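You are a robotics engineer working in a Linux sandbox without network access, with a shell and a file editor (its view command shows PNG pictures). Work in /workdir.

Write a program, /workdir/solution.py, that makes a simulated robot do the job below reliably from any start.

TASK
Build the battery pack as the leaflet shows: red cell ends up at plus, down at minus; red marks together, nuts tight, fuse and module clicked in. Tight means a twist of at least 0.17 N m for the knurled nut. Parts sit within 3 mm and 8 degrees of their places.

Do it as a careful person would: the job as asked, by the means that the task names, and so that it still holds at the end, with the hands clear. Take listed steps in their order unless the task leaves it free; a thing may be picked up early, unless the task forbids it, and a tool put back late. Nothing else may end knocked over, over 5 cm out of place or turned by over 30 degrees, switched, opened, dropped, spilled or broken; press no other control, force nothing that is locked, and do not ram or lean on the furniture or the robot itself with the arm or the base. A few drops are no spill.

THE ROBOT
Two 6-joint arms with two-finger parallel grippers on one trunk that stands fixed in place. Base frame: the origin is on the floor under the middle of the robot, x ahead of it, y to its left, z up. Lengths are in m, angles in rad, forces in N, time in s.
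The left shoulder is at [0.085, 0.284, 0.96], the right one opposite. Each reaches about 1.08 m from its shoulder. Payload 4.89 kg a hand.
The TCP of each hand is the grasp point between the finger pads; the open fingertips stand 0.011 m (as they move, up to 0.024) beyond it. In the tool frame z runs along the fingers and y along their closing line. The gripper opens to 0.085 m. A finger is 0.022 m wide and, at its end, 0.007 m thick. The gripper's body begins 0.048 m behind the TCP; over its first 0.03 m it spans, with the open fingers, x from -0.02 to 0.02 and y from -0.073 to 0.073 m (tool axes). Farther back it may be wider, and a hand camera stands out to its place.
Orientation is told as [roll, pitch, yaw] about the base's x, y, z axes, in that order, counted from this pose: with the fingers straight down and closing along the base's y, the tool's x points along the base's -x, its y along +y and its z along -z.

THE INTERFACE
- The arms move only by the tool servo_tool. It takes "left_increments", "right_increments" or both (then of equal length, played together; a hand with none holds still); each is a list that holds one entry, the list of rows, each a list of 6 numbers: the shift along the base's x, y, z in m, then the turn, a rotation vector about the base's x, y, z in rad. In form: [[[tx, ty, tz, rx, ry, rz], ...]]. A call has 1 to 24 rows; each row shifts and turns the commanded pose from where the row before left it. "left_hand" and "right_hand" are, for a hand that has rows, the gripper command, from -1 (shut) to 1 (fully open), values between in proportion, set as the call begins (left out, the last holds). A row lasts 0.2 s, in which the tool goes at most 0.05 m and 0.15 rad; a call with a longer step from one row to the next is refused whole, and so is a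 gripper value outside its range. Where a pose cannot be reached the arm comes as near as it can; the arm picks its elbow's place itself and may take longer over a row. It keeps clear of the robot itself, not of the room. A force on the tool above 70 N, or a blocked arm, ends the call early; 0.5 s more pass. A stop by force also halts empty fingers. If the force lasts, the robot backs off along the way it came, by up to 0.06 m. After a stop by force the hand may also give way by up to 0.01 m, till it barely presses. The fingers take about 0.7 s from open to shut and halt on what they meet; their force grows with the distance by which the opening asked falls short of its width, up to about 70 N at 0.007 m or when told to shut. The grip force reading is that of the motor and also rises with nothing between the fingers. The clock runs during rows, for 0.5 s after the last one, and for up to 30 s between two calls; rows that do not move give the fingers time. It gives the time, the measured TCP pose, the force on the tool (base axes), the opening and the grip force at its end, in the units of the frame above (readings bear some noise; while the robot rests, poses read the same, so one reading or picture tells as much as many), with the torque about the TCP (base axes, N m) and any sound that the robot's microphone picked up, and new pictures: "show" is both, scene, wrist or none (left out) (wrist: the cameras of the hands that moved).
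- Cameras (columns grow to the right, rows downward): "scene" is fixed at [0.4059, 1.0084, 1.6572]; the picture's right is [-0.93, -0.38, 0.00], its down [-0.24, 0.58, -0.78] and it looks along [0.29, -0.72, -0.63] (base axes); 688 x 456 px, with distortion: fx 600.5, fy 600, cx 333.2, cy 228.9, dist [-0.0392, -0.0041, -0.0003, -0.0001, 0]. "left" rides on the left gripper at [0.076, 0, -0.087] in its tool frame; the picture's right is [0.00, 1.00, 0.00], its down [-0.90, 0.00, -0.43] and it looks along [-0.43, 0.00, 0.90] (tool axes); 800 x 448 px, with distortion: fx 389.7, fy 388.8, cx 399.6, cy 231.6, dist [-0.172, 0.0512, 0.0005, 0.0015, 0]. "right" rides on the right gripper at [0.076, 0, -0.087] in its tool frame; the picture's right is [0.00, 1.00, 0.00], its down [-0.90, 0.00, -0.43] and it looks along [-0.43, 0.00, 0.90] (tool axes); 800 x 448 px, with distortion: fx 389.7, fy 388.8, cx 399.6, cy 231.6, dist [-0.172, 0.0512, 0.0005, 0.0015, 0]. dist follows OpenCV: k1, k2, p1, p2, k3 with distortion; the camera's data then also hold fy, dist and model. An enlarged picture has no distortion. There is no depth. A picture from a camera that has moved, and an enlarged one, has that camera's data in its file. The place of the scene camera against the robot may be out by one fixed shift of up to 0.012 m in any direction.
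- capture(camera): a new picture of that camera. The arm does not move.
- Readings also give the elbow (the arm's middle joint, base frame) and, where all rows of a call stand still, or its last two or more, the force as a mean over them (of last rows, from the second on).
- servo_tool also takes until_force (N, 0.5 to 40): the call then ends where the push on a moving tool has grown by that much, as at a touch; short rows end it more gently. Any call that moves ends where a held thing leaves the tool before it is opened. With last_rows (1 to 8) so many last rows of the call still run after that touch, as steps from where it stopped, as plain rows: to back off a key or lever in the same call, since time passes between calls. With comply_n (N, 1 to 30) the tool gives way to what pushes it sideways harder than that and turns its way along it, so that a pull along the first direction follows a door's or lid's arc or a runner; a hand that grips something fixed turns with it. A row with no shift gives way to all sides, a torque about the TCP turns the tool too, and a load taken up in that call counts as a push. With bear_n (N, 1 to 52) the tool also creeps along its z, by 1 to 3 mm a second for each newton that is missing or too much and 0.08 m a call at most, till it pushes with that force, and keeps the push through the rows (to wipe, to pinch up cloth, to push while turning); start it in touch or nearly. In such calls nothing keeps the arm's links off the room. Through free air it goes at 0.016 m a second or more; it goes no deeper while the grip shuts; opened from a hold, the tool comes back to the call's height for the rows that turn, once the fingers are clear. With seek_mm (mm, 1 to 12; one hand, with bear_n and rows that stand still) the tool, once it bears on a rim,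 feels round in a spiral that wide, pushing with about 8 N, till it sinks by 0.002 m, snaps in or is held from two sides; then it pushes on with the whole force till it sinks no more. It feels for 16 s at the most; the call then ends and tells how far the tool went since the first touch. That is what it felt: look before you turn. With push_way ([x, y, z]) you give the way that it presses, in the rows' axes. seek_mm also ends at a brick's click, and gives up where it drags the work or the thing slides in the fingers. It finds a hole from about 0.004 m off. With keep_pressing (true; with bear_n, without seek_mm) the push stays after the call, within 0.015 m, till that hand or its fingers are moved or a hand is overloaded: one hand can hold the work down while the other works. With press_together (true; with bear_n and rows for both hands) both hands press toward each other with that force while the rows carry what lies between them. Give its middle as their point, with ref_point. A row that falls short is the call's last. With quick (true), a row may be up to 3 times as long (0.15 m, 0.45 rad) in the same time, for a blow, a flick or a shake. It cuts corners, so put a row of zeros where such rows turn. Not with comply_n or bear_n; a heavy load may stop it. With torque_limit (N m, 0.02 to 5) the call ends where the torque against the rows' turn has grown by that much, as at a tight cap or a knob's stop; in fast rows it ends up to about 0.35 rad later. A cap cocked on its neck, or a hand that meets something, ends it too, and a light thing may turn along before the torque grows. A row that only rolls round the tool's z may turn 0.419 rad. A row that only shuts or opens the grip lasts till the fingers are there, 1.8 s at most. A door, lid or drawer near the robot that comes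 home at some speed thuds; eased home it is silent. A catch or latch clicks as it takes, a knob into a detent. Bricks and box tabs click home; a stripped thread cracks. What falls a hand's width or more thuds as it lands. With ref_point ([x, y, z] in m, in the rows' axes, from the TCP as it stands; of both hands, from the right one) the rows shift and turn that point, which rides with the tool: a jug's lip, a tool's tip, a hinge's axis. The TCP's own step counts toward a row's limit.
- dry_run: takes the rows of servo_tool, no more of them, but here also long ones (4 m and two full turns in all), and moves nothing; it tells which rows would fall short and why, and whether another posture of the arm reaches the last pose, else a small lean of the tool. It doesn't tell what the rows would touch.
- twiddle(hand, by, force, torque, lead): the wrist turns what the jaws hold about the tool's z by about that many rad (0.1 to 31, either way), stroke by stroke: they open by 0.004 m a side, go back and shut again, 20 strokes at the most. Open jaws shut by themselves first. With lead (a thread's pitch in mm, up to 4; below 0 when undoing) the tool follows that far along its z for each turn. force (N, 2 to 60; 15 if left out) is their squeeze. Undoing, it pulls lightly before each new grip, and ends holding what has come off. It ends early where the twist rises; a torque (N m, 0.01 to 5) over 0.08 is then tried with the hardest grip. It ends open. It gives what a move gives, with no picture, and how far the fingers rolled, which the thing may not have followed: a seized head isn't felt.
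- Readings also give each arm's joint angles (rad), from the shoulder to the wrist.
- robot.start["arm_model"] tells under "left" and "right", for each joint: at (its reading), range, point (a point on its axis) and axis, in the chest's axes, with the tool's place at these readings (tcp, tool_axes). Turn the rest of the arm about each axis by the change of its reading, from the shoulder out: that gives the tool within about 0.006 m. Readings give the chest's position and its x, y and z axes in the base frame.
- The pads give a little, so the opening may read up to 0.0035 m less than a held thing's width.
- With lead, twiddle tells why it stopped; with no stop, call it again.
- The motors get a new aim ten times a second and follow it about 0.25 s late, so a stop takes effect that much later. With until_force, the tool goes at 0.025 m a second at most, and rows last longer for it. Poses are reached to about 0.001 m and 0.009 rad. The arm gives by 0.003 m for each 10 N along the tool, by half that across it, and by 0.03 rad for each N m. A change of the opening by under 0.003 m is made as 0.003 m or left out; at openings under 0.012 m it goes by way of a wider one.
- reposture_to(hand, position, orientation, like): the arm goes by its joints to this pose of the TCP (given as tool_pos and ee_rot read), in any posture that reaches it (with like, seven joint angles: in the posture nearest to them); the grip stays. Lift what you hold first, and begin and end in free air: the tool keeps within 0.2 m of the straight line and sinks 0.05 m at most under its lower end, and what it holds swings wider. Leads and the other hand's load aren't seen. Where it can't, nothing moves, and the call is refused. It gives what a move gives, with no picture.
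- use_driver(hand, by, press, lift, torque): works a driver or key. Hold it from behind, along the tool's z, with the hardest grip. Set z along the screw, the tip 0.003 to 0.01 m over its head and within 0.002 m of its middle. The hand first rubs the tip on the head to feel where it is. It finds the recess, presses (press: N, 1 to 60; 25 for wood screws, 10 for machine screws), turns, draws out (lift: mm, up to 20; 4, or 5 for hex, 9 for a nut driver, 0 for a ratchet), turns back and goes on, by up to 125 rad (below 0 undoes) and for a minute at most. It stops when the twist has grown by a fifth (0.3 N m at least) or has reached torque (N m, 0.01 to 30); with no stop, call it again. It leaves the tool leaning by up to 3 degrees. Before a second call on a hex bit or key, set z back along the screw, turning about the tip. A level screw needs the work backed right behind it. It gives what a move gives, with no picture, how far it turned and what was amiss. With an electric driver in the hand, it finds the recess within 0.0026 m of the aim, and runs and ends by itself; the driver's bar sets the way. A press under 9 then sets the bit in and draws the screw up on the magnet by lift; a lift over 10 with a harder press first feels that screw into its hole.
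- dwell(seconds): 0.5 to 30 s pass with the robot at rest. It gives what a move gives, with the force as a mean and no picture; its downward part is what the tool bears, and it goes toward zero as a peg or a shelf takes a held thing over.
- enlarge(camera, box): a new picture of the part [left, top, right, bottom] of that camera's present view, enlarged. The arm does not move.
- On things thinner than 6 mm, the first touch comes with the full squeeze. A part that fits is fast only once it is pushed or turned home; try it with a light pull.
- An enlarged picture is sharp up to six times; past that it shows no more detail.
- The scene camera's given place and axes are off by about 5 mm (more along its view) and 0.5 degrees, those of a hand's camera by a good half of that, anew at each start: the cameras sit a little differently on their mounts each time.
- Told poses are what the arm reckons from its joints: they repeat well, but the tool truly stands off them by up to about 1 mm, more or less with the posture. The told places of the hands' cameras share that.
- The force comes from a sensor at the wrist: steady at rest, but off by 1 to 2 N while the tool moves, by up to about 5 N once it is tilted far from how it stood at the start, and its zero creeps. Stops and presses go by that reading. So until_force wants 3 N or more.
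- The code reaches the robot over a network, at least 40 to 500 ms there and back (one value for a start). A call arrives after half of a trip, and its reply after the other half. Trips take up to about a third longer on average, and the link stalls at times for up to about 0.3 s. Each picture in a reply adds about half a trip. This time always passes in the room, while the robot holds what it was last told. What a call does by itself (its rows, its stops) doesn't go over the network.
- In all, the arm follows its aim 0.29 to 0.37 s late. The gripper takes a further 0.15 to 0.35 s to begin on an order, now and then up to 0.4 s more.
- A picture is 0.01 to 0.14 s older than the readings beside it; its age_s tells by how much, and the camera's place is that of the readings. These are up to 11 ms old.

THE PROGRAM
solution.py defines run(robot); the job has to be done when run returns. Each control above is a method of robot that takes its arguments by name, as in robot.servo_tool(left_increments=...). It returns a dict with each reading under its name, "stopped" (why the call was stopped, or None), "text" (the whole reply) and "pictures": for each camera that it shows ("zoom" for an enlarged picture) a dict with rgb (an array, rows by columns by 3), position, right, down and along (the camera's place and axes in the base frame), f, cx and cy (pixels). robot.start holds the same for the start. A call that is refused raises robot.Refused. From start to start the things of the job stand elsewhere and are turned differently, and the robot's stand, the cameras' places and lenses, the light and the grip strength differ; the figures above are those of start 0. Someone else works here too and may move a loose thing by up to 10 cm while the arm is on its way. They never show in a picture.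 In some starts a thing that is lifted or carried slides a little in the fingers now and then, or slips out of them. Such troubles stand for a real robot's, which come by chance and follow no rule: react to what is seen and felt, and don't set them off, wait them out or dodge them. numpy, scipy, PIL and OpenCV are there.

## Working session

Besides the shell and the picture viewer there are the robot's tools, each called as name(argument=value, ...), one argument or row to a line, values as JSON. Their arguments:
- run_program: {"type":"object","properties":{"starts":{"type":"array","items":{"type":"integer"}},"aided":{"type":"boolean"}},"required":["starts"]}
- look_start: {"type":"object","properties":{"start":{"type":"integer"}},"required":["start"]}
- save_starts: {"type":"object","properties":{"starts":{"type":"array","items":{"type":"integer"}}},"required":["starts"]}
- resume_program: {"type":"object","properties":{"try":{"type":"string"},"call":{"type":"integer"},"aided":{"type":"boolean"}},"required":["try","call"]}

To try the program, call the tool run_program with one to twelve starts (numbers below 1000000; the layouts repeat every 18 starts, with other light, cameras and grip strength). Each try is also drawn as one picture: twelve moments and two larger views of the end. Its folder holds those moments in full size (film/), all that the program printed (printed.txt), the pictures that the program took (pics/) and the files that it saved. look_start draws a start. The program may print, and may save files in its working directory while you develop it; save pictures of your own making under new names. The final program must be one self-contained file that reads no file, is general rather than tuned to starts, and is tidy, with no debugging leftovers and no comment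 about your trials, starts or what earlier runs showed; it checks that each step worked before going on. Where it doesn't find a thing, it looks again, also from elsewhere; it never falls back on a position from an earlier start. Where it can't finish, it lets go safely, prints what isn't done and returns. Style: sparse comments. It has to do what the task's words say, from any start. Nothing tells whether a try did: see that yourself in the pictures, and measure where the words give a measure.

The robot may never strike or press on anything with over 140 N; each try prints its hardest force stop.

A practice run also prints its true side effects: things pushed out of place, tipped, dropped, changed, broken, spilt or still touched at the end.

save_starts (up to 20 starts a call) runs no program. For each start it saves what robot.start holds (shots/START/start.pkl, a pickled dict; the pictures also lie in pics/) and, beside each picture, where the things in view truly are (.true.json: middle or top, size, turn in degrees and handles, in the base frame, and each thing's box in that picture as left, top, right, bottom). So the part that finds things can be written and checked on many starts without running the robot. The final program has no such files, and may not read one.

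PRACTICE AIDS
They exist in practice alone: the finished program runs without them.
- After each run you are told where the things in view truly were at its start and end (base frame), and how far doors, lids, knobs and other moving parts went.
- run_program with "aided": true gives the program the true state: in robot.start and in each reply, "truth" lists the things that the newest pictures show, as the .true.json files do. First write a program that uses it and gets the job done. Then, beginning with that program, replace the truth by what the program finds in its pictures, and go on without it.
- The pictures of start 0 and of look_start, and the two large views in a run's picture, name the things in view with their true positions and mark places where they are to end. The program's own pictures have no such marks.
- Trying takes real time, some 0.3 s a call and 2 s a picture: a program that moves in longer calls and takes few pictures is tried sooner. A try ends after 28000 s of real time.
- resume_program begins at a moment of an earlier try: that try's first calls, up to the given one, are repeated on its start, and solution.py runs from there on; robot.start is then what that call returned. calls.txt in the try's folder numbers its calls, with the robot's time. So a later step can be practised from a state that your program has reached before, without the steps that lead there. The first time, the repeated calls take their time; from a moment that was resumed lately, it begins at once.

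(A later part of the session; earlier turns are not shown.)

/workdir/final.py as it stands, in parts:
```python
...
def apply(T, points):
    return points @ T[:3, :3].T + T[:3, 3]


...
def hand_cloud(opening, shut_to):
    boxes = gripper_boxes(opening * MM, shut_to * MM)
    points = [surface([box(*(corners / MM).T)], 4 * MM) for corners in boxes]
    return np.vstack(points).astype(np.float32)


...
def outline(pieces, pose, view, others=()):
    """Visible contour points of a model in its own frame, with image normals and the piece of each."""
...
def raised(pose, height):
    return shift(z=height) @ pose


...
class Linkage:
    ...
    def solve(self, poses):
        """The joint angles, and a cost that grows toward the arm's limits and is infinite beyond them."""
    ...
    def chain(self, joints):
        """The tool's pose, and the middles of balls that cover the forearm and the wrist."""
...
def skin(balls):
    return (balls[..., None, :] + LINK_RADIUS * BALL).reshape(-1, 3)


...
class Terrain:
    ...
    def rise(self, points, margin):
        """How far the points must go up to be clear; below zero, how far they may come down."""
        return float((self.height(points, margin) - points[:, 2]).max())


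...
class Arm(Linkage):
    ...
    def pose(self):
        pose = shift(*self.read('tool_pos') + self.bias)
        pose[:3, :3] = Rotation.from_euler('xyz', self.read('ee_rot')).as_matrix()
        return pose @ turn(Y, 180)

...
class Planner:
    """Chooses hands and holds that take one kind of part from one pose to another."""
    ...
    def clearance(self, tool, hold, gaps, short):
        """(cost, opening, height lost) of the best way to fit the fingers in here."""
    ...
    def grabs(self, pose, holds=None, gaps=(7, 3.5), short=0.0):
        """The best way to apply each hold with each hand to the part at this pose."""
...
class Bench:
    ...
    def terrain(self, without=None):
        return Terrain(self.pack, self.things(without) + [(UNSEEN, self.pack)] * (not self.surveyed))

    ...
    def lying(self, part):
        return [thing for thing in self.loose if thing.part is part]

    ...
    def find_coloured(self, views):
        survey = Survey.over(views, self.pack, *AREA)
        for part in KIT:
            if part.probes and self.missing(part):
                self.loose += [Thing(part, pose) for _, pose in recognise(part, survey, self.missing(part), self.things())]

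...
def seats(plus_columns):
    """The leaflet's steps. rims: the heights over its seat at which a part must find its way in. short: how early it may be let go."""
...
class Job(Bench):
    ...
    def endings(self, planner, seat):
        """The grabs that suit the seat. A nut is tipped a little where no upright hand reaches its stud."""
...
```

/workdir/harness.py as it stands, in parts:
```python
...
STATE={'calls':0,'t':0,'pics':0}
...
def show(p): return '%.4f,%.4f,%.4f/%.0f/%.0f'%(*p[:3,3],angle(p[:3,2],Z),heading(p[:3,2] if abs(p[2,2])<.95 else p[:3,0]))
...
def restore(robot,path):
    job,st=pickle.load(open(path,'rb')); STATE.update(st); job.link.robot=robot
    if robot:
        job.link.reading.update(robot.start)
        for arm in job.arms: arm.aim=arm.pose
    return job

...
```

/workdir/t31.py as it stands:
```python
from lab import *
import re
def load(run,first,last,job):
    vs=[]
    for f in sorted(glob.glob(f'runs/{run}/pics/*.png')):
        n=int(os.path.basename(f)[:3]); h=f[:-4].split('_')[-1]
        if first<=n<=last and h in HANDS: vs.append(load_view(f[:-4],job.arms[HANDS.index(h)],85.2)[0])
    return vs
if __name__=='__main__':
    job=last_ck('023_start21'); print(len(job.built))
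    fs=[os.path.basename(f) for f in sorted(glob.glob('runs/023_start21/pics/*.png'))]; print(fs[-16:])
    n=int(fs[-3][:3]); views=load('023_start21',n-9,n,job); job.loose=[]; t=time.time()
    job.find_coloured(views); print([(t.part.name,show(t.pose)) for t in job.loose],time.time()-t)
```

```bash
cd /workdir && grep -n -E "nut|sunk|stroke|twist|TROUBLE|aligned|seated|released" runs/024_start30/notes.txt | awk -F: '$1>0' | sed -E 's/ +/ /g' | cut -c1-200 | tail -90
```

```text
129:[305 726s] sunk 0.00 [-0.1 -0.5 -0.5 1.6 2.8 -1.8] [-1.9 0.1 5.3] [ 1.1 0. -0.1]
131:[308 730s] seated 0.93 0.85 [-0.1 -0. 0.1 1.4 -2.6 0. ]
140:[322 759s] aligned [-0.4 -0.5 0.4 -1.3 2.8 -0.4]
141:[323 761s] sunk 0.00 [ 0.2 0.1 57.1 3.3 -2.8 0.4] [-0.7 -0.9 -0.4] [ 1.3 -1. -0.2]
143:[325 766s] sunk 0.00 [ 0. 0.1 0.6 1.3 -2.8 0.4] [-0.2 -0.4 1.6] [ 0.4 -0.1 -0.1]
145:[328 770s] seated 0.79 0.79 [0. 0.1 1.1 1. 1.6 0. ]
154:[342 798s] aligned [-0. -0.7 0.2 2.3 6.1 6.1]
155:[343 802s] sunk 0.00 [-0.4 0.4 -0.2 -2.3 -6.1 -6.1] [-1.1 0.2 8. ] [ 1.3 0.9 -0.1]
157:[346 807s] seated 0.77 0.77 [ 0. 0.1 0.6 0.9 1.9 -0. ]
166:[361 844s] aligned [-0.7 0.1 -0. 6.4 4.8 0.5]
167:[362 847s] sunk 12.60 [ 0.5 0.1 12.8 -6.3 -2.8 -0.5] [ 0.2 -2.1 0.8] [3.7 0.3 0.1]
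169:[365 850s] seated 0.61 0.73 [-0.2 -0.1 2.5 1.6 -8.7 -0.8]
182:[384 897s] aligned [ 0.2 0.2 0. -3.8 0.9 1.1]
183:[385 899s] sunk 13.60 [-0. -0.8 13.8 3.8 -0.9 -1.1] [ 0.5 -2.6 0.7] [ 3.7 -0.3 0.2]
185:[388 903s] seated 0.86 0.74 [ 0.1 -0. -0.9 2. 16.7 2.1]
198:[408 944s] aligned [ 0.9 0.4 -0.4 0.8 4.7 5.2]
199:[409 946s] sunk 13.60 [-0.3 -0.1 12.9 -0.8 -6.7 -3.1] [ 0.8 -2.2 1.4] [ 3.3 -0.5 0.5]
201:[412 950s] seated 0.97 0.82 [ 0.1 -0. -1.3 1.7 13.2 -0.8]
214:[431 994s] aligned [-0. 0.2 -0.4 3.5 -2.2 -1.4]
215:[432 997s] sunk 0.00 [ 1. 0.1 0.8 -3.5 0.2 2.5] [-0.7 -1.9 7.4] [ 2.2 0.2 -0.1]
217:[435 1001s] seated 0.95 0.94 [ 0.7 -0.1 0.4 -3.3 5.5 3.8]
219:[435 1001s] plan nut at y 68 0.7326,0.3787,0.7450/0/0 0.21 ((left 0 37 0.00) (left 0 29 0.00)) False
220:[437 1006s] confirm nut 0.70 [ 0.7 -0.2 -0. -1.5 1.6 -0.6]
226:[448 1031s] aligned [ 0.2 0.2 0.1 -1.1 3.4 1.4]
227:[449 1034s] sunk 5.30 [-0.3 -0.4 5.5 0.5 -4.2 -1.4] [-0.3 -0.8 0.3] [ 1.3 -0.5 -0.1]
228:[453 1047s] first stroke [-0.1 -1.1 20.7] [-0.5 -0.2 0. ] [ 40. -70. -10.] 22.10 None
229:[456 1058s] stroke [-0.3 -0.2 0.2] [-2.4 -2.7 0.3] [-30. 20. 0.] -10.00 22.80 20.6 -0.14 None
230:[459 1068s] stroke [ 0.4 -0.1 0.3] [-0.4 -0.3 0.3] [ 10. -90. -10.] -20.00 22.80 22.4 0.08 None
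231:[462 1078s] stroke [ 0.1 0.2 -0.2] [ 0.1 -0.6 0. ] [100. 10. -20.] 0.00 22.40 16.7 0.03 None
232:[465 1089s] stroke [-0.2 0.1 -0.4] [-0.6 -0.2 -0.1] [ 40. -80. -20.] -20.00 22.80 17.3 -0.01 None
233:[468 1099s] stroke [-0.3 -0.5 0.4] [-0.4 -0.2 0.1] [ 40. -60. -20.] -20.00 22.80 22.0 -0.08 None
234:[472 1116s] stroke [0.2 0. 0.2] [-0.4 -0.3 0.3] [ 40. -80. -10.] -20.00 22.40 26.7 -0.09 None
235:[476 1133s] stroke [ 0.1 -0.3 -0.4] [0.1 0.2 0.7] [-10. -10. -10.] -10.00 22.40 26.4 0.18 None
236:[480 1150s] stroke [-0.3 0.1 0.2] [-0.8 -0.5 0.3] [ 60. -110. -20.] 0.00 22.80 33.1 -0.23 None
237:[484 1167s] stroke [ 0. -0.1 0.2] [-0.4 -0.5 0.8] [130. -50. -20.] -20.00 22.80 26.7 -0.16 None
238:[488 1184s] stroke [-0.1 -0.3 0. ] [-0.1 -0.4 0. ] [ 70. -20. -10.] -20.00 22.10 27.4 -0.18 None
239:[492 1201s] stroke [-0.5 0. 0.1] [-0.3 -0.3 0.1] [ 60. -40. -20.] -10.00 22.80 28.1 -0.33 None
240:[496 1218s] stroke [ 0. -0.1 -0.4] [-0.2 -0.3 0. ] [ 70. -60. -10.] -10.00 22.80 30.7 -0.06 None
241:[500 1234s] stroke [ 0.1 -0.2 0.1] [-0.5 -1.1 0.2] [ 80. -70. -30.] -20.00 22.80 28.5 -0.24 None
242:[500 1234s] TROUBLE putting in the nut at y 68 the nut does not come tight
244:[507 1250s] seated 0.54 0.54 [-0. 0.1 -1.4 -0.9 -0.2 0. ]
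246:[514 1271s] stroke [-0.1 -0.4 0.2] [-1.9 -2.9 0.4] [-80. -10. -10.] -20.00 22.40 28.2 -0.15 None
247:[518 1288s] stroke [-0.4 -0.4 0.1] [-2.1 -3.1 0.4] [-20. 70. -20.] -30.00 22.80 31.9 -0.12 None
248:[522 1304s] stroke [-0. -0.2 0.4] [-2. -3. 0.1] [-30. -10. -10.] -20.00 22.40 31.9 -0.19 None
249:[526 1321s] stroke [-0.4 -0.4 0.1] [-2. -2.4 0. ] [-140. 20. -20.] -20.00 22.80 31.8 -0.31 None
250:[530 1338s] stroke [-0.3 -0.1 -0. ] [-1.8 -3.1 -0.6] [ 40. 20. -10.] -20.00 22.80 29.3 0.03 None
251:[534 1355s] stroke [-0.1 -0. -0.5] [-2.1 -2.5 -0.1] [-50. -40. -10.] -10.00 22.40 22.8 -0.36 None
252:[538 1372s] stroke [-0.3 -0.3 0.4] [-2.5 -3.2 -0.3] [ -60. -130. -10.] -10.00 22.80 32.1 -0.09 None
253:[542 1389s] stroke [-0.1 -0. 0.2] [-2.1 -2.1 1. ] [-50. 0. -20.] -20.00 22.80 31.2 -0.12 None
254:[542 1389s] TROUBLE putting in the nut at y 68 the nut does not come tight
256:[549 1405s] seated 0.31 0.31 [ 0. 0. -1.4 -0.2 0.1 0. ]
258:[556 1427s] stroke [0.2 0.1 0.1] [-0.2 -0.3 0. ] [ 40. -40. -20.] -20.00 22.40 27.6 0.08 None
259:[560 1444s] stroke [-0. -0.2 -0.4] [-0.3 -0.6 -0.6] [120. -60. -20.] -10.00 22.80 32.5 0.07 None
260:[564 1461s] stroke [-0.2 -0. -0.1] [-1.6 -2.5 0. ] [ 0. 30. -20.] -20.00 22.80 29.0 -0.06 None
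261:[568 1478s] stroke [-0.3 0.1 0. ] [-2.1 -2.6 -0.3] [-20. 70. -10.] -20.00 22.40 27.5 -0.13 None
262:[572 1494s] stroke [ 0.1 -0.2 0.3] [-0.5 -0.9 -0.2] [ 50. -40. -10.] -10.00 22.80 32.0 0.12 None
263:[576 1511s] stroke [ 0.1 -0. -0.2] [-2.4 -1.9 0.3] [ -20. -150. -10.] -10.00 22.80 29.0 -0.18 None
264:[580 1528s] stroke [ 0.2 -0. -0.1] [-0.3 -0.3 -0.5] [ 50. -40. -10.] -20.00 22.40 28.7 -0.04 None
265:[584 1544s] stroke [ 0.2 -0.1 -0.1] [-1.7 -2.9 -0.3] [-30. -20. -10.] -10.00 22.80 32.5 -0.36 None
266:[584 1544s] TROUBLE putting in the nut at y 68 the nut does not come tight
268:[591 1559s] seated 0.46 0.46 [-0. 0. -1.4 -0.6 -0.1 0. ]
270:[598 1580s] stroke [-0.5 -0.1 0.2] [ 0.2 -0.1 -0.1] [ 30. 10. -10.] -20.00 22.80 27.3 0.08 None
271:[602 1597s] stroke [-0.1 -0.1 -0.5] [-1.6 -2.9 -0.7] [-40. -50. 0.] 0.00 22.40 28.0 -0.36 None
272:[606 1614s] stroke [-0.1 -0.4 -0.1] [-1.4 -3.3 -0.6] [-10. 30. -10.] -20.00 22.80 32.9 -0.21 None
273:[610 1630s] stroke [ 0. -0.3 0.2] [-0.7 -1. 0. ] [ 20. -30. 0.] -10.00 22.80 28.8 0.11 None
274:[614 1649s] stroke [ 0.2 -0.1 0.3] [-1. -1.1 1.9] [ 40. -140. 0.] -10.00 22.10 27.7 0.03 None
275:[618 1666s] stroke [ 0. -0.3 0.1] [-2.4 -3.1 -0.4] [-70. -80. -10.] -10.00 22.80 33.0 -0.20 None
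276:[622 1683s] stroke [0.1 0.1 0.2] [-0.5 -0.7 -0.4] [ 10. -100. -10.] -10.00 22.80 31.6 0.13 None
277:[626 1700s] stroke [ 0.2 -0.3 0.2] [-0.6 -0.4 2.4] [-50. -80. 10.] 0.00 22.10 27.0 -0.09 None
278:[626 1700s] TROUBLE putting in the nut at y 68 the nut does not come tight
280:[633 1714s] seated 0.60 0.60 [ 0. 0. -2. -0.5 0.1 -0. ]
282:[640 1736s] stroke [-0.4 -0.4 -0.3] [-1.4 -2.6 -0.4] [-50. -10. -10.] -10.00 22.80 32.1 -0.03 None
283:[644 1752s] stroke [-0.3 -0.2 0.1] [-2.2 -2.8 0.1] [ 50. -60. -10.] -20.00 22.80 31.6 -0.03 None
284:[648 1769s] stroke [-0. -0.3 -0.4] [-1.6 -2.6 -0.6] [-40. -30. -10.] -10.00 22.40 27.4 -0.19 None
285:[652 1786s] stroke [-0. -0.3 0.3] [-1.2 -2.3 -0.2] [-100. -20. 0.] 0.00 22.80 33.5 -0.25 None
286:[656 1803s] stroke [-0.3 -0. 0.1] [-1.5 -3.3 -0.7] [-40. -10. 0.] -10.00 22.80 30.6 -0.10 None
287:[660 1820s] stroke [-0.2 -0.1 0. ] [-1.7 -2.9 -1.2] [-10. -40. -20.] -10.00 22.10 28.0 -0.08 None
288:[664 1837s] stroke [-0. -0.3 0. ] [-0.5 -3.2 -0.6] [-10. 80. -10.] -10.00 22.80 33.7 -0.03 None
289:[668 1854s] stroke [-0.2 -0. -0.1] [-0.5 -0.8 -0.4] [ 30. -40. -10.] -10.00 22.80 32.6 0.31 None
290:[668 1854s] TROUBLE putting in the nut at y 68 the nut does not come tight
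292:[675 1868s] seated 0.53 0.53 [-0. 0. -0.9 -0.4 -0.4 -0. ]
294:[682 1890s] stroke [-0.8 -0.4 -0. ] [ 0.1 -6.9 0.5] [-60. 10. -10.] -10.00 22.40 22.8 -0.08 None
295:[686 1907s] stroke [-0.7 -0.9 -0.1] [-3. -4.8 -0.5] [-60. -60. 0.] -10.00 22.80 33.7 -0.71 None
296:[690 1925s] stroke [-0.5 -0.8 0.1] [-3.3 -4.5 1.9] [-70. -10. 0.] -10.00 22.80 26.9 -0.12 None
297:[694 1942s] stroke [-0.5 -0.6 -0.1] [-1.8 -4.8 0. ] [-40. 40. -20.] -10.00 22.10 23.5 -0.29 None
298:[698 1959s] stroke [-0.4 -1. 0.2] [-2.6 -5.1 -0.2] [-50. 0. -10.] -20.00 22.80 32.6 -0.34 None
299:[702 1976s] stroke [-0.3 -0.9 -0.1] [-2.7 -4.3 -0.7] [-70. 80. -10.] -10.00 22.80 29.0 -0.10 None
300:[706 1994s] stroke [ 0. -0.7 0.4] [-2.5 -4.4 -0.5] [-110. -40. -10.] -10.00 22.10 27.2 -0.24 None
301:[710 2012s] stroke [-0.5 -0.9 0.4] [-2.9 -4.4 1.6] [-110. 80. 0.] -20.00 22.80 31.7 -0.29 None
302:[710 2012s] TROUBLE putting in the nut at y 68 the nut does not come tight
```

```bash
cd /workdir && for s in 29 31 32 34; do echo == $s; grep -E -B2 -A1 "first stroke" runs/024_start$s/notes.txt | sed -E 's/ +/ /g' | cut -c1-170; grep -c " stroke" runs/024_start$s/notes.txt; done; grep -E " stroke|CHECKPOINT nut" runs/024_start31/notes.txt | sed -E 's/ +/ /g' | cut -c1-170
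```

```text
== 29
[427 981s] aligned [-0. 0. 0. 1.6 -1.3 3.5]
[428 983s] sunk 5.30 [-0.3 -0. 5.4 0. 0.1 -3.5] [-0.2 1.6 1.4] [0.5 1.6 0.3]
[432 996s] first stroke [-1.1 1. 20.3] [1.8 1.9 4.7] [ 60. 200. 40.] 22.70 None
[435 1007s] stroke [ 0.4 0.3 -1.4] [0.9 0. 0.4] [ 10. 110. 60.] 30.00 22.40 22.7 0.32 None
--
[474 1106s] aligned [-0. 0.7 0.1 1.3 -4.3 -1.5]
[475 1108s] sunk 5.30 [ 0. 0.1 5.2 0.1 2.8 -3.5] [2.8 2.7 0.1] [-2.1 3.2 0.5]
[479 1121s] first stroke [-1.7 1.3 20.1] [8.3 0.1 2.1] [-190. -50. 40.] 22.40 None
[482 1134s] stroke [ 0.6 0.5 -0.6] [ 2.9 2.6 -2.1] [-50. 140. 10.] 20.00 22.70 16.5 0.12 None
14
== 31
[429 1081s] aligned [ 0.2 0.2 -0.2 -3.6 -0.2 -7.4]
[430 1082s] sunk 5.30 [-0.3 -0.2 5.3 3.6 0.2 7.4] [ 1. -1. 1.9] [0.7 2.2 0.2]
[434 1098s] first stroke [-0.2 -1.5 20.2] [-6.2 -6.8 2.5] [-90. 290. 30.] 22.40 None
[437 1111s] stroke [-0.2 -1.4 -0.2] [-0.5 -5.6 1.4] [120. 180. 70.] 10.00 22.70 17.8 0.41 None
--
[476 1222s] aligned [ 0.1 0.1 -0.3 -0.3 2.8 -2.5]
[477 1224s] sunk 5.30 [-0.2 -0.3 5.1 0.3 -2.8 2.5] [ 1.1 -1.3 1.2] [1.2 1.8 0.2]
[481 1239s] first stroke [-1.5 -1.1 19.4] [ 4.1 -12.1 2.7] [-120. 90. 50.] 22.40 None
[484 1252s] stroke [-0. -1.8 -0.2] [ 0.4 -5.7 1.1] [130. 130. 30.] 10.00 22.10 16.9 -0.00 None
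14
== 32
[443 1053s] aligned [-0. 0. 0.9 -0.8 2.7 -5. ]
[444 1056s] sunk 5.30 [-0.2 -0.3 5.3 -0.9 -1.7 4.9] [ 1.2 -0.8 -1.6] [-0.1 1.8 0.3]
[448 1069s] first stroke [-1.1 -1.3 20.4] [-1.9 -5.8 2.3] [-100. 140. 50.] 22.40 None
[451 1081s] stroke [-0.5 -1.3 -0.6] [ 1.3 -4.5 -0.2] [-160. 70. 30.] 30.00 22.70 17.1 -0.20 None
--
[505 1210s] aligned [-0.6 -0.4 0.4 -5.9 2. 6.2]
[506 1211s] sunk 5.30 [-0.1 -0.2 5.9 0.7 -0.5 -6.6] [ 1.1 -2.7 -0.6] [0. 2.8 0. ]
[510 1228s] first stroke [-1.3 -0.9 20.6] [ 7.6 -9.6 1.6] [-240. -90. 30.] 22.40 None
[513 1241s] stroke [ 0.1 -1.8 -1.3] [ 2.6 -6.1 0.5] [-180. 220. 40.] 20.00 22.70 16.4 0.01 None
14
== 34
[455 1226s] aligned [-0. -0.2 0.8 -1.8 1. 2. ]
[456 1230s] sunk 5.30 [-0.1 0.1 5. 0. -0. -2. ] [-1.1 -1.1 -0.8] [ 1.2 -0.6 0. ]
[460 1246s] first stroke [-1.1 1.4 19.8] [ 7.2 -0.4 3.7] [ -20. -250. 20.] 22.40 None
[463 1258s] stroke [ 0.6 0.2 -1. ] [ 1. 1.1 -0.5] [140. -60. 30.] 10.00 22.40 16.0 0.23 None
--
[515 1400s] aligned [-0.4 0.5 -0.1 -0.8 0.5 0.6]
[516 1401s] sunk 5.30 [ 0.4 -0.3 6.4 0.8 -0.5 -0.6] [0.2 0. 2.8] [ 1.8 -0.6 0.2]
[520 1416s] first stroke [-1.4 1.4 19.8] [ 5.1 -0.4 3. ] [ 270. -180. 20.] 22.40 None
[523 1428s] stroke [ 1.3 0.1 -0.6] [ 3.4 -0.1 0.3] [120. -80. 20.] 30.00 22.40 15.5 0.14 None
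14
[434 1098s] first stroke [-0.2 -1.5 20.2] [-6.2 -6.8 2.5] [-90. 290. 30.] 22.40 None
[437 1111s] stroke [-0.2 -1.4 -0.2] [-0.5 -5.6 1.4] [120. 180. 70.] 10.00 22.70 17.8 0.41 None
[440 1123s] stroke [-0.6 -1.7 -0.6] [-1.3 -2.4 1.2] [ 50. 130. 30.] 30.00 22.40 17.6 0.06 None
[443 1135s] stroke [ 0.1 -1.5 -1.4] [-1.6 -3. 1.4] [110. 200. 40.] 20.00 22.70 18.1 -0.19 None
[446 1147s] stroke [-0.8 -1.4 -1.2] [-1.7 -4. 1.2] [ 90. 230. 30.] 10.00 22.70 17.4 0.28 None
[449 1160s] stroke [-0.7 -1.4 -1. ] [ 0.9 -5.4 1.1] [ 60. 180. 30.] 20.00 22.10 17.0 0.21 None
[452 1172s] stroke [-0.1 -1.3 -0.1] [ 1.4 -1.6 0.8] [ 70. 160. -60.] 30.00 22.70 17.2 186.99 stopped in row 19 (left hand): the torque grew by the amount asked; the comma
[462 1188s] CHECKPOINT nut at y 68
[481 1239s] first stroke [-1.5 -1.1 19.4] [ 4.1 -12.1 2.7] [-120. 90. 50.] 22.40 None
[484 1252s] stroke [-0. -1.8 -0.2] [ 0.4 -5.7 1.1] [130. 130. 30.] 10.00 22.10 16.9 -0.00 None
[487 1266s] stroke [-0.8 -1.8 -0.3] [-2.2 -5.4 1.1] [180. 170. 30.] 10.00 22.70 17.8 -0.53 None
[490 1278s] stroke [ 0.7 -1.8 -0.7] [ 5.3 -7.4 1.1] [100. 60. 50.] 20.00 22.10 17.0 -0.28 None
[493 1292s] stroke [-0. -2.1 -1.3] [ 1.5 -5.7 0.5] [140. 40. 50.] 10.00 22.40 17.4 -0.10 None
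[496 1304s] stroke [-0.8 -1.8 -0.3] [ 0.5 -6.1 0.6] [100. 120. 30.] 30.00 22.70 18.0 0.06 None
[499 1317s] stroke [ 1.6 -0.8 -0.1] [ 2.2 -1.9 1.1] [160. 110. -50.] 30.00 22.40 16.6 206.31 stopped in row 17 (left hand): the torque grew by the amount asked; the comma
[519 1350s] CHECKPOINT nut at y -68
```

```bash
cd /workdir && for s in 31 32 34; do echo == $s; grep -E "survey|guard|TROUBLE" runs/024_start$s/notes.txt | python3 -c "
import sys,re
for l in sys.stdin:
    l=re.sub(' +',' ',l.strip())
    if 'survey' in l: l=l.split('survey')[0]+'survey '+' '.join(re.findall(r'\(guard[^)]*\)',l))
    print(l[:170])"; done; ls runs/024_start31 runs/024_start31/pics | head -80 | tr '\n' ' '
```

```text
== 31
[56 121s] survey (guard 0.9168,-0.2249,0.7842/8/-0) (guard 0.9106,-0.0947,0.7867/1/-180)
[321 822s] plan guard at x 40 0.9106,-0.0947,0.7867/1/-180 1.94 ((right 30 17 0.00) (right 30 9 12.60)) False
[323 826s] confirm guard 0.60 [-0.6 0.3 0. -9.1 5.8 -5.5]
[349 882s] CHECKPOINT guard at x 40
[349 882s] plan guard at x -40 0.9168,-0.2249,0.7842/8/-0 1.82 ((right 15 17 0.00) (right 15 9 12.60)) False
[351 886s] confirm guard 0.34 [ -5.7 5.4 -0. -8.1 14.3 -57.2]
[351 886s] TROUBLE putting in the guard at x -40 the guard is not where it was
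[373 928s] survey (guard 0.9112,-0.2250,0.7836/1/180)
[373 928s] plan guard at x -40 0.9112,-0.2250,0.7836/1/180 1.38 ((right 15 17 0.00) (right 15 9 12.60)) False
[375 946s] confirm guard 0.61 [-1.1 4.3 0.1 16. 5.5 -4.8]
[397 996s] CHECKPOINT guard at x -40
== 32
[52 113s] survey (guard 0.9608,-0.2243,0.7864/1/-0) (guard 0.9607,-0.0936,0.7869/1/-0)
[263 644s] TROUBLE putting in the sleeve at y 68 the fingers missed the sleeve
[286 678s] survey (guard 0.9613,-0.2243,0.7855/0/180) (guard 0.9627,-0.0948,0.7833/0/180)
[341 818s] plan guard at x 40 0.9627,-0.0948,0.7833/0/180 4.52 ((right 45 17 0.00) (right 45 9 12.60)) False
[343 826s] confirm guard 0.85 [-2.3 0.3 0. -2.6 25.5 1.3]
[366 878s] CHECKPOINT guard at x 40
[366 878s] TROUBLE putting in the guard at x -40 the guard lies where no hand can take it
[388 912s] survey (guard 0.9599,-0.2241,0.7873/1/1)
[388 912s] plan guard at x -40 0.9599,-0.2241,0.7873/1/1 2.76 ((right 15 17 0.00) (right 15 9 13.60)) False
[390 932s] confirm guard 0.56 [ 1.8 0.3 0. 2.6 -11.5 -27.2]
[411 978s] CHECKPOINT guard at x -40
== 34
[56 189s] survey (guard 0.9599,-0.0958,0.7870/1/1) (guard 0.9602,-0.2253,0.7860/1/-180)
[308 831s] plan guard at x 40 0.9599,-0.0958,0.7870/1/1 4.75 ((right 45 17 0.00) (right 45 9 12.60)) False
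[310 838s] confirm guard 0.83 [ 1.6 0.2 -0. -2.4 -18. -10.9]
[334 912s] TROUBLE putting in the guard at x 40 the guard does not sit in its place
[344 937s] CHECKPOINT guard at x 40
[369 1002s] survey (guard 0.9668,-0.2255,0.7840/8/-179)
[369 1002s] plan guard at x -40 0.9668,-0.2255,0.7840/8/-179 2.34 ((right 15 17 0.00) (right 15 9 13.60)) False
[371 1008s] confirm guard 0.36 [ -5.1 1. -0. -5.4 7.2 -90.7]
[371 1008s] TROUBLE putting in the guard at x -40 the guard is not where it was
[397 1082s] survey (guard 0.9597,-0.2252,0.7867/1/-180)
[397 1082s] plan guard at x -40 0.9597,-0.2252,0.7867/1/-180 3.72 ((right 15 17 0.00) (right 15 9 13.60)) False
[399 1088s] confirm guard 0.68 [ 1.2 -0.2 -0. 0.7 -11.8 -19.9]
[424 1145s] CHECKPOINT guard at x -40
[561 1542s] TROUBLE putting in the fuse the fingers missed the fuse
[584 1582s] survey 
[618 1677s] TROUBLE putting in the module the right arm fell short
[640 1720s] survey 
runs/024_start31: calls.txt ck122.pkl ck140.pkl ck158.pkl ck193.pkl ck225.pkl ck242.pkl ck259.pkl ck274.pkl ck30.pkl ck302.pkl ck321.pkl ck349.pkl ck397.pkl ck415.pkl ck462.pkl ck519.pkl ck554.pkl ck602.pkl ck89.pkl film film.png fits notes.txt pics printed.txt solution.py  runs/024_start31/pics: 000_left.json 000_left.png 000_right.json 000_right.png 000_scene.json 000_scene.png 004_left.json 004_left.png 007_left.json 007_left.png 009_left.json 009_left.png 012_left.json 012_left.png 014_left.json 014_left.png 017_left.json 017_left.png 021_left.json 021_left.png 025_right.json 025_right.png 028_right.json 028_right.png 030_right.json 030_right.png 033_right.json 033_right.png 035_right.json 035_right.png 040_right.json 040_right.png 044_left.json 044_left.png 047_left.json 047_left.png 049_left.json 049_left.png 051_left.json 051_left.png 054_left.json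 054_left.png 056_left.json 056_left.png 061_right.json 061_right.png 063_right.json 063_right.png 065_right.json 065_right.png 
```

```bash
cd /workdir && cat > t34.py <<'E'
from t31 import *
import harness, sf
ims=[]
for run,ck,a,b in (('024_start31',30,40,75),('024_start34',30,40,75)):
    fs=[os.path.basename(f)[:-4] for f in sorted(glob.glob(f'runs/{run}/pics/*.png'))]; print(fs[:60])
E
python3 t34.py; head -60 runs/024_start31/calls.txt | tail -35 | cut -c1-90; grep -n "" runs/024_start30/notes.txt | grep -E "survey|TROUBLE|confirm cell|plan cell|shove" | sed -E 's/ +/ /g' | cut -c1-330 | head -40
```

```text
['000_left', '000_right', '000_scene', '004_left', '007_left', '009_left', '012_left', '014_left', '017_left', '021_left', '025_right', '028_right', '030_right', '033_right', '035_right', '040_right', '044_left', '047_left', '049_left', '051_left', '054_left', '056_left', '061_right', '063_right', '065_right', '068_right', '070_zoom', '073_zoom', '076_left', '085_right', '095_left', '105_left', '110_left', '114_left', '117_left', '125_right', '135_left', '144_left', '147_left', '153_left', '155_left', '162_left', '167_left', '173_left', '176_left', '182_left', '187_left', '193_left', '196_left', '204_right', '213_left', '221_left', '226_left', '232_left', '234_left', '242_right', '251_left', '260_left', '263_left', '267_left']
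['000_left', '000_right', '000_scene', '004_left', '007_left', '009_left', '012_left', '014_left', '017_left', '021_left', '025_right', '028_right', '030_right', '033_right', '035_right', '040_right', '044_left', '047_left', '049_left', '052_left', '054_left', '057_left', '061_right', '063_right', '066_right', '069_right', '072_zoom', '074_zoom', '077_left', '085_right', '095_right', '098_right', '105_right', '107_left', '117_right', '126_left', '136_left', '140_left', '147_left', '149_left', '156_left', '160_left', '167_left', '169_left', '176_left', '180_left', '184_left', '187_left', '194_right', '203_left', '212_left', '217_left', '223_left', '225_left', '233_right', '242_left', '250_left', '255_left', '261_left', '263_left']
26 63.3 s servo_tool
27 63.7 s capture
28 69.8 s servo_tool
29 71.2 s servo_tool
30 71.6 s capture
31 80.7 s servo_tool
32 83.7 s servo_tool
33 84.1 s capture
34 86.1 s servo_tool
35 86.5 s capture
36 88.7 s servo_tool
37 89.0 s capture
38 91.1 s servo_tool
39 91.4 s capture
40 93.8 s servo_tool
41 94.2 s capture
42 96.2 s servo_tool
43 96.6 s capture
44 100.4 s servo_tool
45 104.3 s servo_tool
46 104.6 s capture
47 106.8 s servo_tool
48 107.2 s capture
49 109.7 s servo_tool
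50 110.0 s capture
51 112.0 s servo_tool
52 112.3 s capture
53 115.3 s servo_tool
54 115.9 s enlarge
55 121.1 s servo_tool
56 121.6 s enlarge
57 132.0 s servo_tool
58 132.6 s capture
59 135.4 s servo_tool
60 138.7 s servo_tool
8:[52 101s] survey ((plate 0.6679,-0.2596,0.7577/0/0) (spacer 0.7855,-0.2595,0.7566/0/0) (guard 0.8629,-0.3247,0.7833/1/-0) (guard 0.8611,-0.1946,0.7872/1/0) (cell 0.6095,0.3021,0.7847/0/0) (cell 0.7487,0.1809,0.7841/0/0) (cell 0.7496,0.1321,0.7840/0/0) (cell 0.6753,0.3006,0.7842/0/0) (cell 0.6341,-0.2280,0.7499/90/87) (cell 0.6
9:[52 101s] plan cell at x 22, y -39 0.6122,0.0962,0.7848/0/0 6.21 ((right 0 35 0.00) (left 90 0 0.00) (right 0 27 0.00)) False
10:[54 104s] confirm cell 0.83 [ 0.5 -0.3 -0. 0.3 1.3 0.2]
25:[87 187s] plan cell at x -22, y -39 0.6095,0.3021,0.7847/0/0 6.22 ((left 0 35 0.00) (right 90 0 0.00) (left 15 27 0.00)) False
26:[89 192s] confirm cell 0.80 [-0.3 -0.5 -0.1 1.2 -1.2 0.2]
41:[123 276s] plan cell at x 22, y -13 0.6086,0.2161,0.7845/0/0 0.32 ((right 0 35 0.00) (right 0 27 0.00)) False
42:[126 289s] confirm cell 0.89 [ 0.1 -0.5 -0. -2.1 2.9 -1. ]
53:[142 322s] plan cell at x -22, y -13 0.6501,0.2362,0.7843/0/0 0.23 ((left 0 35 0.00) (left 0 27 0.00)) False
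54:[144 328s] confirm cell 0.76 [ 0.2 -0.5 -0. 1.9 3.4 0.2]
65:[160 363s] plan cell at x 22, y 13 0.6753,0.3006,0.7842/0/0 6.30 ((left 0 35 0.00) (right 90 0 0.00) (left 15 27 0.00)) False
66:[162 369s] confirm cell 0.81 [-0.1 -0.3 -0. 0.2 0.8 0.4]
81:[194 448s] plan cell at x -22, y 13 0.7487,0.1809,0.7841/0/0 6.23 ((left 0 35 0.00) (right 90 0 0.00) (left 0 27 0.00)) False
82:[196 453s] confirm cell 0.83 [-0.4 -0.2 -0. 1.8 0.1 -1. ]
97:[228 533s] plan cell at x 22, y 39 0.7496,0.1321,0.7840/0/0 0.29 ((left 0 35 0.00) (left 0 27 0.00)) False
98:[230 538s] confirm cell 0.85 [-0.1 -0.2 -0. 0.9 0.6 -0.5]
109:[246 573s] TROUBLE putting in the cell at x -22, y 39 the cell lies where no hand can take it
114:[268 609s] survey ((plate 0.6685,-0.2595,0.7567/0/0) (spacer 0.7852,-0.2593,0.7579/1/-180) (guard 0.8616,-0.1936,0.7861/1/-180) (guard 0.8615,-0.3244,0.7859/1/0) (cell 0.6332,-0.2280,0.7498/90/87) (fuse 0.7372,0.2659,0.7541/90/125) (module 0.6316,-0.1528,0.7548/90/157) (sleeve 0.8353,0.2623,0.7623/0/0) (sleeve 0.6275,0.0043,
115:[268 609s] TROUBLE putting in the cell at x -22, y 39 the cell lies where no hand can take it
120:[290 666s] survey ((plate 0.6682,-0.2590,0.7566/0/0) (spacer 0.7856,-0.2590,0.7570/1/0) (guard 0.8605,-0.3240,0.7874/1/0) (guard 0.8601,-0.1937,0.7878/1/-0) (cell 0.7105,0.2363,0.7839/0/0) (fuse 0.7372,0.2660,0.7544/90/125) (module 0.6316,-0.1524,0.7548/90/158) (sleeve 0.6271,0.0042,0.7628/0/0) (sleeve 0.8354,0.2621,0.7623/0
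121:[290 666s] plan cell at x -22, y 39 0.7105,0.2363,0.7839/0/0 0.20 ((left 0 35 0.00) (left 0 27 0.00)) False
122:[292 697s] confirm cell 0.78 [-0.3 -0.1 -0. 1.8 -3. 0.4]
242:[500 1234s] TROUBLE putting in the nut at y 68 the nut does not come tight
254:[542 1389s] TROUBLE putting in the nut at y 68 the nut does not come tight
266:[584 1544s] TROUBLE putting in the nut at y 68 the nut does not come tight
278:[626 1700s] TROUBLE putting in the nut at y 68 the nut does not come tight
290:[668 1854s] TROUBLE putting in the nut at y 68 the nut does not come tight
302:[710 2012s] TROUBLE putting in the nut at y 68 the nut does not come tight
```

```bash
cd /workdir && cat > t34.py <<'E'
from t31 import *
import harness, sf
def calls(run):
    return [l.split() for l in open(f'runs/{run}/calls.txt')]
def pics(run): return [os.path.basename(f)[:-4] for f in sorted(glob.glob(f'runs/{run}/pics/*.png'))]
def first_survey(run):
    fs=[f for f in pics(run) if not f.startswith('000') and 'zoom' not in f]
    job=restore(None,sorted(glob.glob(f'runs/{run}/ck*.pkl'),key=lambda f:int(f.split('ck')[-1][:-4]))[0])
    n=sum(1 for c in calls(run)[:STATE['calls']+1] if c[-1]=='capture' and int(c[0])<=STATE['calls'])
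    sel=fs[n:n+10]
    return job,load(run,int(sel[0][:3]),int(sel[-1][:3]),job)
if __name__=='__main__':
    _t=harness.tipped
    def t(part,worth,pose,views,others):
        r=_t(part,worth,pose,views,others); print('  ',part.name,round(worth,2),show(pose),'->',round(r[0],2),show(r[1]),len(views),[len(outline(part.pieces,r[1],v,others)[0]) for v in views]); return r
    harness.tipped=t
    for run in sys.argv[1:]:
        job,views=first_survey(run); print(run,len(views)); job.find_coloured(views)
E
python3 t34.py 024_start30 024_start31
```

```text
024_start30 10
   plate 0.95 0.6679,-0.2596,0.7577/0/0 -> 0.95 0.6679,-0.2596,0.7577/0/0 3 [363, 351, 481]
   spacer 0.82 0.7855,-0.2595,0.7566/0/0 -> 0.82 0.7855,-0.2595,0.7566/0/0 3 [547, 547, 493]
   guard 0.78 0.8611,-0.1946,0.7872/1/0 -> 0.78 0.8611,-0.1946,0.7872/1/0 3 [112, 102, 108]
   guard 0.79 0.8631,-0.3247,0.7832/1/-0 -> 0.79 0.8631,-0.3247,0.7832/1/-0 3 [113, 102, 117]
   guard 0.26 0.8768,-0.1936,0.7494/91/0 -> 0.26 0.8768,-0.1936,0.7494/91/0 3 [118, 106, 85]
   guard 0.43 0.8924,-0.3270,0.7607/90/175 -> 0.49 0.8977,-0.3274,0.7574/85/175 3 [114, 109, 112]
   guard 0.31 0.9119,-0.1750,0.7606/90/-86 -> 0.31 0.9119,-0.1750,0.7606/90/-86 3 [102, 98, 110]
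   guard 0.3 0.9164,-0.3466,0.7607/90/83 -> 0.3 0.9164,-0.3466,0.7607/90/83 3 [102, 98, 109]
   cell 0.83 0.7496,0.1321,0.7840/0/0 -> 0.83 0.7496,0.1321,0.7840/0/0 3 [99, 106, 111]
   cell 0.89 0.6095,0.3021,0.7847/0/0 -> 0.89 0.6095,0.3021,0.7847/0/0 3 [98, 103, 114]
   cell 0.79 0.6501,0.2362,0.7843/0/-0 -> 0.79 0.6501,0.2362,0.7843/0/-0 3 [100, 92, 107]
   cell 0.45 0.6677,-0.1882,0.7646/90/-178 -> 0.45 0.6677,-0.1882,0.7646/90/-178 3 [76, 68, 98]
   cell 0.8 0.6122,0.0962,0.7848/0/-0 -> 0.8 0.6122,0.0962,0.7848/0/-0 3 [101, 100, 116]
   cell 0.81 0.6341,-0.2280,0.7499/90/87 -> 0.81 0.6341,-0.2280,0.7499/90/87 3 [11, 10, 10]
   cell 0.85 0.7487,0.1809,0.7841/0/0 -> 0.85 0.7487,0.1809,0.7841/0/0 3 [95, 109, 110]
   cell 0.75 0.7105,0.2359,0.7844/0/0 -> 0.75 0.7105,0.2359,0.7844/0/0 3 [91, 103, 111]
   cell 0.82 0.6753,0.3006,0.7842/0/-0 -> 0.82 0.6753,0.3006,0.7842/0/-0 3 [94, 100, 106]
   cell 0.79 0.6086,0.2161,0.7845/0/0 -> 0.79 0.6086,0.2161,0.7845/0/0 3 [90, 106, 109]
   cell 0.0 0.7516,0.0431,0.7844/180/180 -> 0.0 0.7516,0.0431,0.7844/180/180 3 [77, 82, 80]
   fuse 0.81 0.7372,0.2658,0.7541/90/125 -> 0.81 0.7372,0.2658,0.7541/90/125 3 [78, 68, 63]
   module 0.89 0.6318,-0.1524,0.7550/91/158 -> 0.89 0.6318,-0.1524,0.7550/91/158 3 [103, 100, 110]
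024_start31 10
   plate 0.92 0.6980,-0.1379,0.7563/1/5 -> 0.92 0.6980,-0.1379,0.7563/1/5 3 [482, 478, 264]
   spacer 0.82 0.8347,-0.1589,0.7568/1/-180 -> 0.82 0.8347,-0.1589,0.7568/1/-180 3 [545, 546, 493]
   guard 0.76 0.9106,-0.0947,0.7867/1/-180 -> 0.76 0.9106,-0.0947,0.7867/1/-180 3 [112, 108, 108]
   guard 0.76 0.9105,-0.2243,0.7865/1/-0 -> 0.76 0.9105,-0.2243,0.7865/1/-0 3 [112, 108, 116]
   guard 0.33 0.9462,-0.2292,0.7608/90/177 -> 0.33 0.9462,-0.2292,0.7608/90/177 3 [118, 98, 98]
   guard 0.4 0.9423,-0.0944,0.7563/90/-180 -> 0.4 0.9423,-0.0944,0.7563/90/-180 3 [118, 101, 82]
   guard 0.2 0.9431,-0.2646,0.7459/90/96 -> 0.2 0.9431,-0.2646,0.7459/90/96 3 [102, 80, 100]
   guard 0.24 0.9298,-0.1287,0.7409/90/156 -> 0.24 0.9298,-0.1287,0.7409/90/156 3 [104, 87, 99]
   guard 0.27 0.9645,-0.2577,0.7611/90/102 -> 0.27 0.9645,-0.2577,0.7611/90/102 3 [102, 98, 111]
   cell 0.61 0.6595,-0.1088,0.7545/90/95 -> 0.61 0.6595,-0.1088,0.7545/90/95 3 [55, 60, 53]
   cell 0.85 0.6709,0.4303,0.7851/0/-0 -> 0.85 0.6709,0.4303,0.7851/0/-0 3 [96, 105, 91]
   cell 0.86 0.7950,0.1960,0.7843/0/-0 -> 0.86 0.7950,0.1960,0.7843/0/-0 3 [103, 103, 115]
   cell 0.77 0.6999,0.2815,0.7846/1/0 -> 0.77 0.6999,0.2815,0.7846/1/0 3 [88, 92, 98]
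   cell 0.84 0.7282,0.2021,0.7841/0/0 -> 0.84 0.7282,0.2021,0.7841/0/0 3 [97, 98, 106]
   cell 0.68 0.7599,0.3361,0.7848/1/0 -> 0.68 0.7599,0.3361,0.7848/1/0 3 [93, 103, 112]
   cell 0.76 0.6599,0.3234,0.7846/0/-0 -> 0.76 0.6599,0.3234,0.7846/0/-0 3 [92, 106, 110]
   cell 0.83 0.7732,0.4313,0.7842/0/-0 -> 0.83 0.7732,0.4313,0.7842/0/-0 3 [94, 104, 110]
   cell 0.75 0.7601,0.2814,0.7844/0/0 -> 0.75 0.7601,0.2814,0.7844/0/0 3 [87, 107, 108]
   cell 0.02 0.7950,0.1369,0.7893/180/180 -> 0.02 0.7950,0.1369,0.7893/180/180 3 [76, 81, 84]
   fuse 0.88 0.7125,-0.0318,0.7552/90/57 -> 0.88 0.7125,-0.0318,0.7552/90/57 3 [76, 63, 64]
   module 0.9 0.6511,0.0448,0.7543/90/35 -> 0.9 0.6511,0.0448,0.7543/90/35 3 [125, 100, 93]
```

```bash
cd /workdir && cat > t35.py <<'E'
from lab import *
job=restore(None,'runs/024_start32/ck366.pkl')
seat=seats(job.plus_columns)[len(job.built)]; print(seat.label)
th=job.lying(GUARD)[0]; print(th.pose)
pl=Planner(GUARD,job.arms,job.pack,job.terrain(th))
for dz in (0,.001,.002,.003):
    st=pl.grabs(raised(th.pose,dz),None,(7,3.5),1.2*MM); print(dz,[(a.name,h.lean,round(g.cost,2)) for (a,h),g in st.items()])
en=job.endings(pl,seat); print([(a.name,h.lean,round(g.cost,2)) for (a,h),g in en.items()])
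print(pl.terrain.rise(apply(th.pose,GUARD.cloud),WIDE))
for h in HOLDS[GUARD][:8]:
    for tw in GUARD.twins:
        t=th.pose@tw@h.pose
        if t[2,2]<-.42: print(h.lean,t[:3,2].round(2),[ (a.solve(t)[1].round(2),a.solve(raised(t,.055))[1].round(2)) for a in job.arms[1:]],pl.clearance(t,h,(7,3.5),1.2*MM))
E
python3 t35.py
```

```text
guard at x -40
[[-1.     -0.0043 -0.0052  0.9613]
 [ 0.0043 -1.      0.0016 -0.2243]
 [-0.0052  0.0016  1.      0.7855]
 [ 0.      0.      0.      1.    ]]
0 []
0.001 []
0.002 []
0.003 []
[('left', 0, np.float64(1.06)), ('left', 0, np.float64(1.06)), ('left', 15, np.float64(1.05)), ('right', 15, np.float64(1.39)), ('left', 15, np.float64(1.08)), ('right', 15, np.float64(1.43)), ('left', 30, np.float64(1.22)), ('right', 30, np.float64(1.24)), ('left', 30, np.float64(1.24)), ('right', 30, np.float64(1.28)), ('left', 45, np.float64(15.53)), ('right', 45, np.float64(15.5)), ('left', 45, np.float64(1.53)), ('right', 45, np.float64(1.54))]
0.012491220566149708
0 [ 0.01 -0.   -1.  ] [(np.float64(inf), np.float64(inf))] (0.0, 17, 0)
0 [ 0.01 -0.   -1.  ] [(np.float64(inf), np.float64(inf))] (0.0, 17, 0)
0 [ 0.01 -0.   -1.  ] [(np.float64(inf), np.float64(inf))] (0.0, 17, 0)
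0 [ 0.01 -0.   -1.  ] [(np.float64(inf), np.float64(inf))] (0.0, 17, 0)
15 [ 0.   -0.26 -0.97] [(np.float64(inf), np.float64(inf))] (0.0, 17, 0)
15 [ 0.01  0.26 -0.97] [(np.float64(0.77), np.float64(inf))] (0.0, 17, 0)
15 [ 0.   -0.26 -0.97] [(np.float64(inf), np.float64(inf))] (0.0, 17, 0)
15 [ 0.01  0.26 -0.97] [(np.float64(0.77), np.float64(inf))] (0.0, 17, 0)
30 [ 0.   -0.5  -0.87] [(np.float64(inf), np.float64(inf))] (0.0, 17, 0)
30 [ 0.01  0.5  -0.87] [(np.float64(0.49), np.float64(0.71))] (0.0, 17, 0)
30 [ 0.   -0.5  -0.87] [(np.float64(inf), np.float64(inf))] (0.0, 17, 0)
30 [ 0.01  0.5  -0.87] [(np.float64(0.48), np.float64(0.7))] (0.0, 17, 0)
45 [ 0.   -0.71 -0.71] [(np.float64(inf), np.float64(inf))] (0.0, 17, 0)
45 [ 0.01  0.71 -0.71] [(np.float64(0.43), np.float64(0.52))] (0.0, 17, 0)
45 [ 0.   -0.71 -0.71] [(np.float64(inf), np.float64(inf))] (0.0, 17, 0)
45 [ 0.01  0.71 -0.71] [(np.float64(0.41), np.float64(0.49))] (0.0, 17, 0)
```

```bash
cd /workdir && cat >> t35.py <<'E'
print(show(job.pack),[(t.part.name,show(t.pose)) for t in job.loose], job.surveyed)
a=job.arms[1]
for h in HOLDS[GUARD][2:8]:
    for tw in GUARD.twins:
        t=th.pose@tw@h.pose
        if t[2,2]<-.42 and np.isfinite(a.solve(t)[1]):
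            b=a.chain(a.solve(t)[0])[1]; clear=pl.terrain.rise(apply(t, hand_cloud(OPEN, 3)), WIDE) + HEADROOM
            print(h.lean,pl.terrain.rise(skin(b),WIDE),clear,a.solve(raised(t,clear))[1],a.solve(raised(t,.055))[1],b.round(2).tolist())
E
python3 t35.py | tail -8
```

```text
45 [ 0.01  0.71 -0.71] [(np.float64(0.41), np.float64(0.49))] (0.0, 17, 0)
0.8800,0.0710,0.7769/0/0 [('plate', '0.7710,-0.1380,0.7569/0/-8'), ('guard', '0.9613,-0.2243,0.7855/0/180'), ('fuse', '0.7019,0.3142,0.7537/90/11'), ('module', '0.7206,-0.0049,0.7550/90/153'), ('nut', '0.7521,0.1713,0.7545/0/0'), ('nut', '0.8072,0.2538,0.7547/0/0')] True
15 -0.2123517606930878 -0.04435322593630621 0.584566290471781 inf [[0.86, -0.42, 1.07], [0.76, -0.42, 1.07], [0.66, -0.42, 1.08], [0.86, -0.36, 1.07], [0.86, -0.29, 1.07], [0.96, -0.29, 1.07], [0.96, -0.28, 1.02]]
15 -0.2123517606930878 -0.04435322593630621 0.5842053007184358 inf [[0.86, -0.42, 1.07], [0.76, -0.42, 1.07], [0.66, -0.42, 1.08], [0.86, -0.36, 1.07], [0.86, -0.29, 1.07], [0.96, -0.29, 1.07], [0.96, -0.28, 1.02]]
30 0.07050992358507391 -0.040941284195876296 0.4359009216429909 0.7056982809042998 [[0.85, -0.48, 1.05], [0.75, -0.47, 1.06], [0.66, -0.46, 1.07], [0.85, -0.41, 1.05], [0.86, -0.35, 1.05], [0.96, -0.35, 1.04], [0.96, -0.33, 1.0]]
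30 0.07050992358507391 -0.040941284195876296 0.4253282403935436 0.6951255996548524 [[0.85, -0.48, 1.05], [0.75, -0.47, 1.06], [0.66, -0.46, 1.07], [0.85, -0.41, 1.05], [0.86, -0.35, 1.05], [0.96, -0.35, 1.04], [0.96, -0.33, 1.0]]
45 0.11848011600093034 -0.04184546202546448 0.4122966231782233 0.5179220260445683 [[0.84, -0.53, 1.02], [0.75, -0.51, 1.03], [0.65, -0.5, 1.05], [0.85, -0.46, 1.02], [0.86, -0.39, 1.02], [0.96, -0.41, 1.0], [0.96, -0.37, 0.97]]
45 0.11848011600093034 -0.04184546202546448 0.3887716812246747 0.4943970840910197 [[0.84, -0.53, 1.02], [0.75, -0.51, 1.03], [0.65, -0.5, 1.05], [0.85, -0.46, 1.02], [0.86, -0.39, 1.02], [0.96, -0.41, 1.0], [0.96, -0.37, 0.97]]
```

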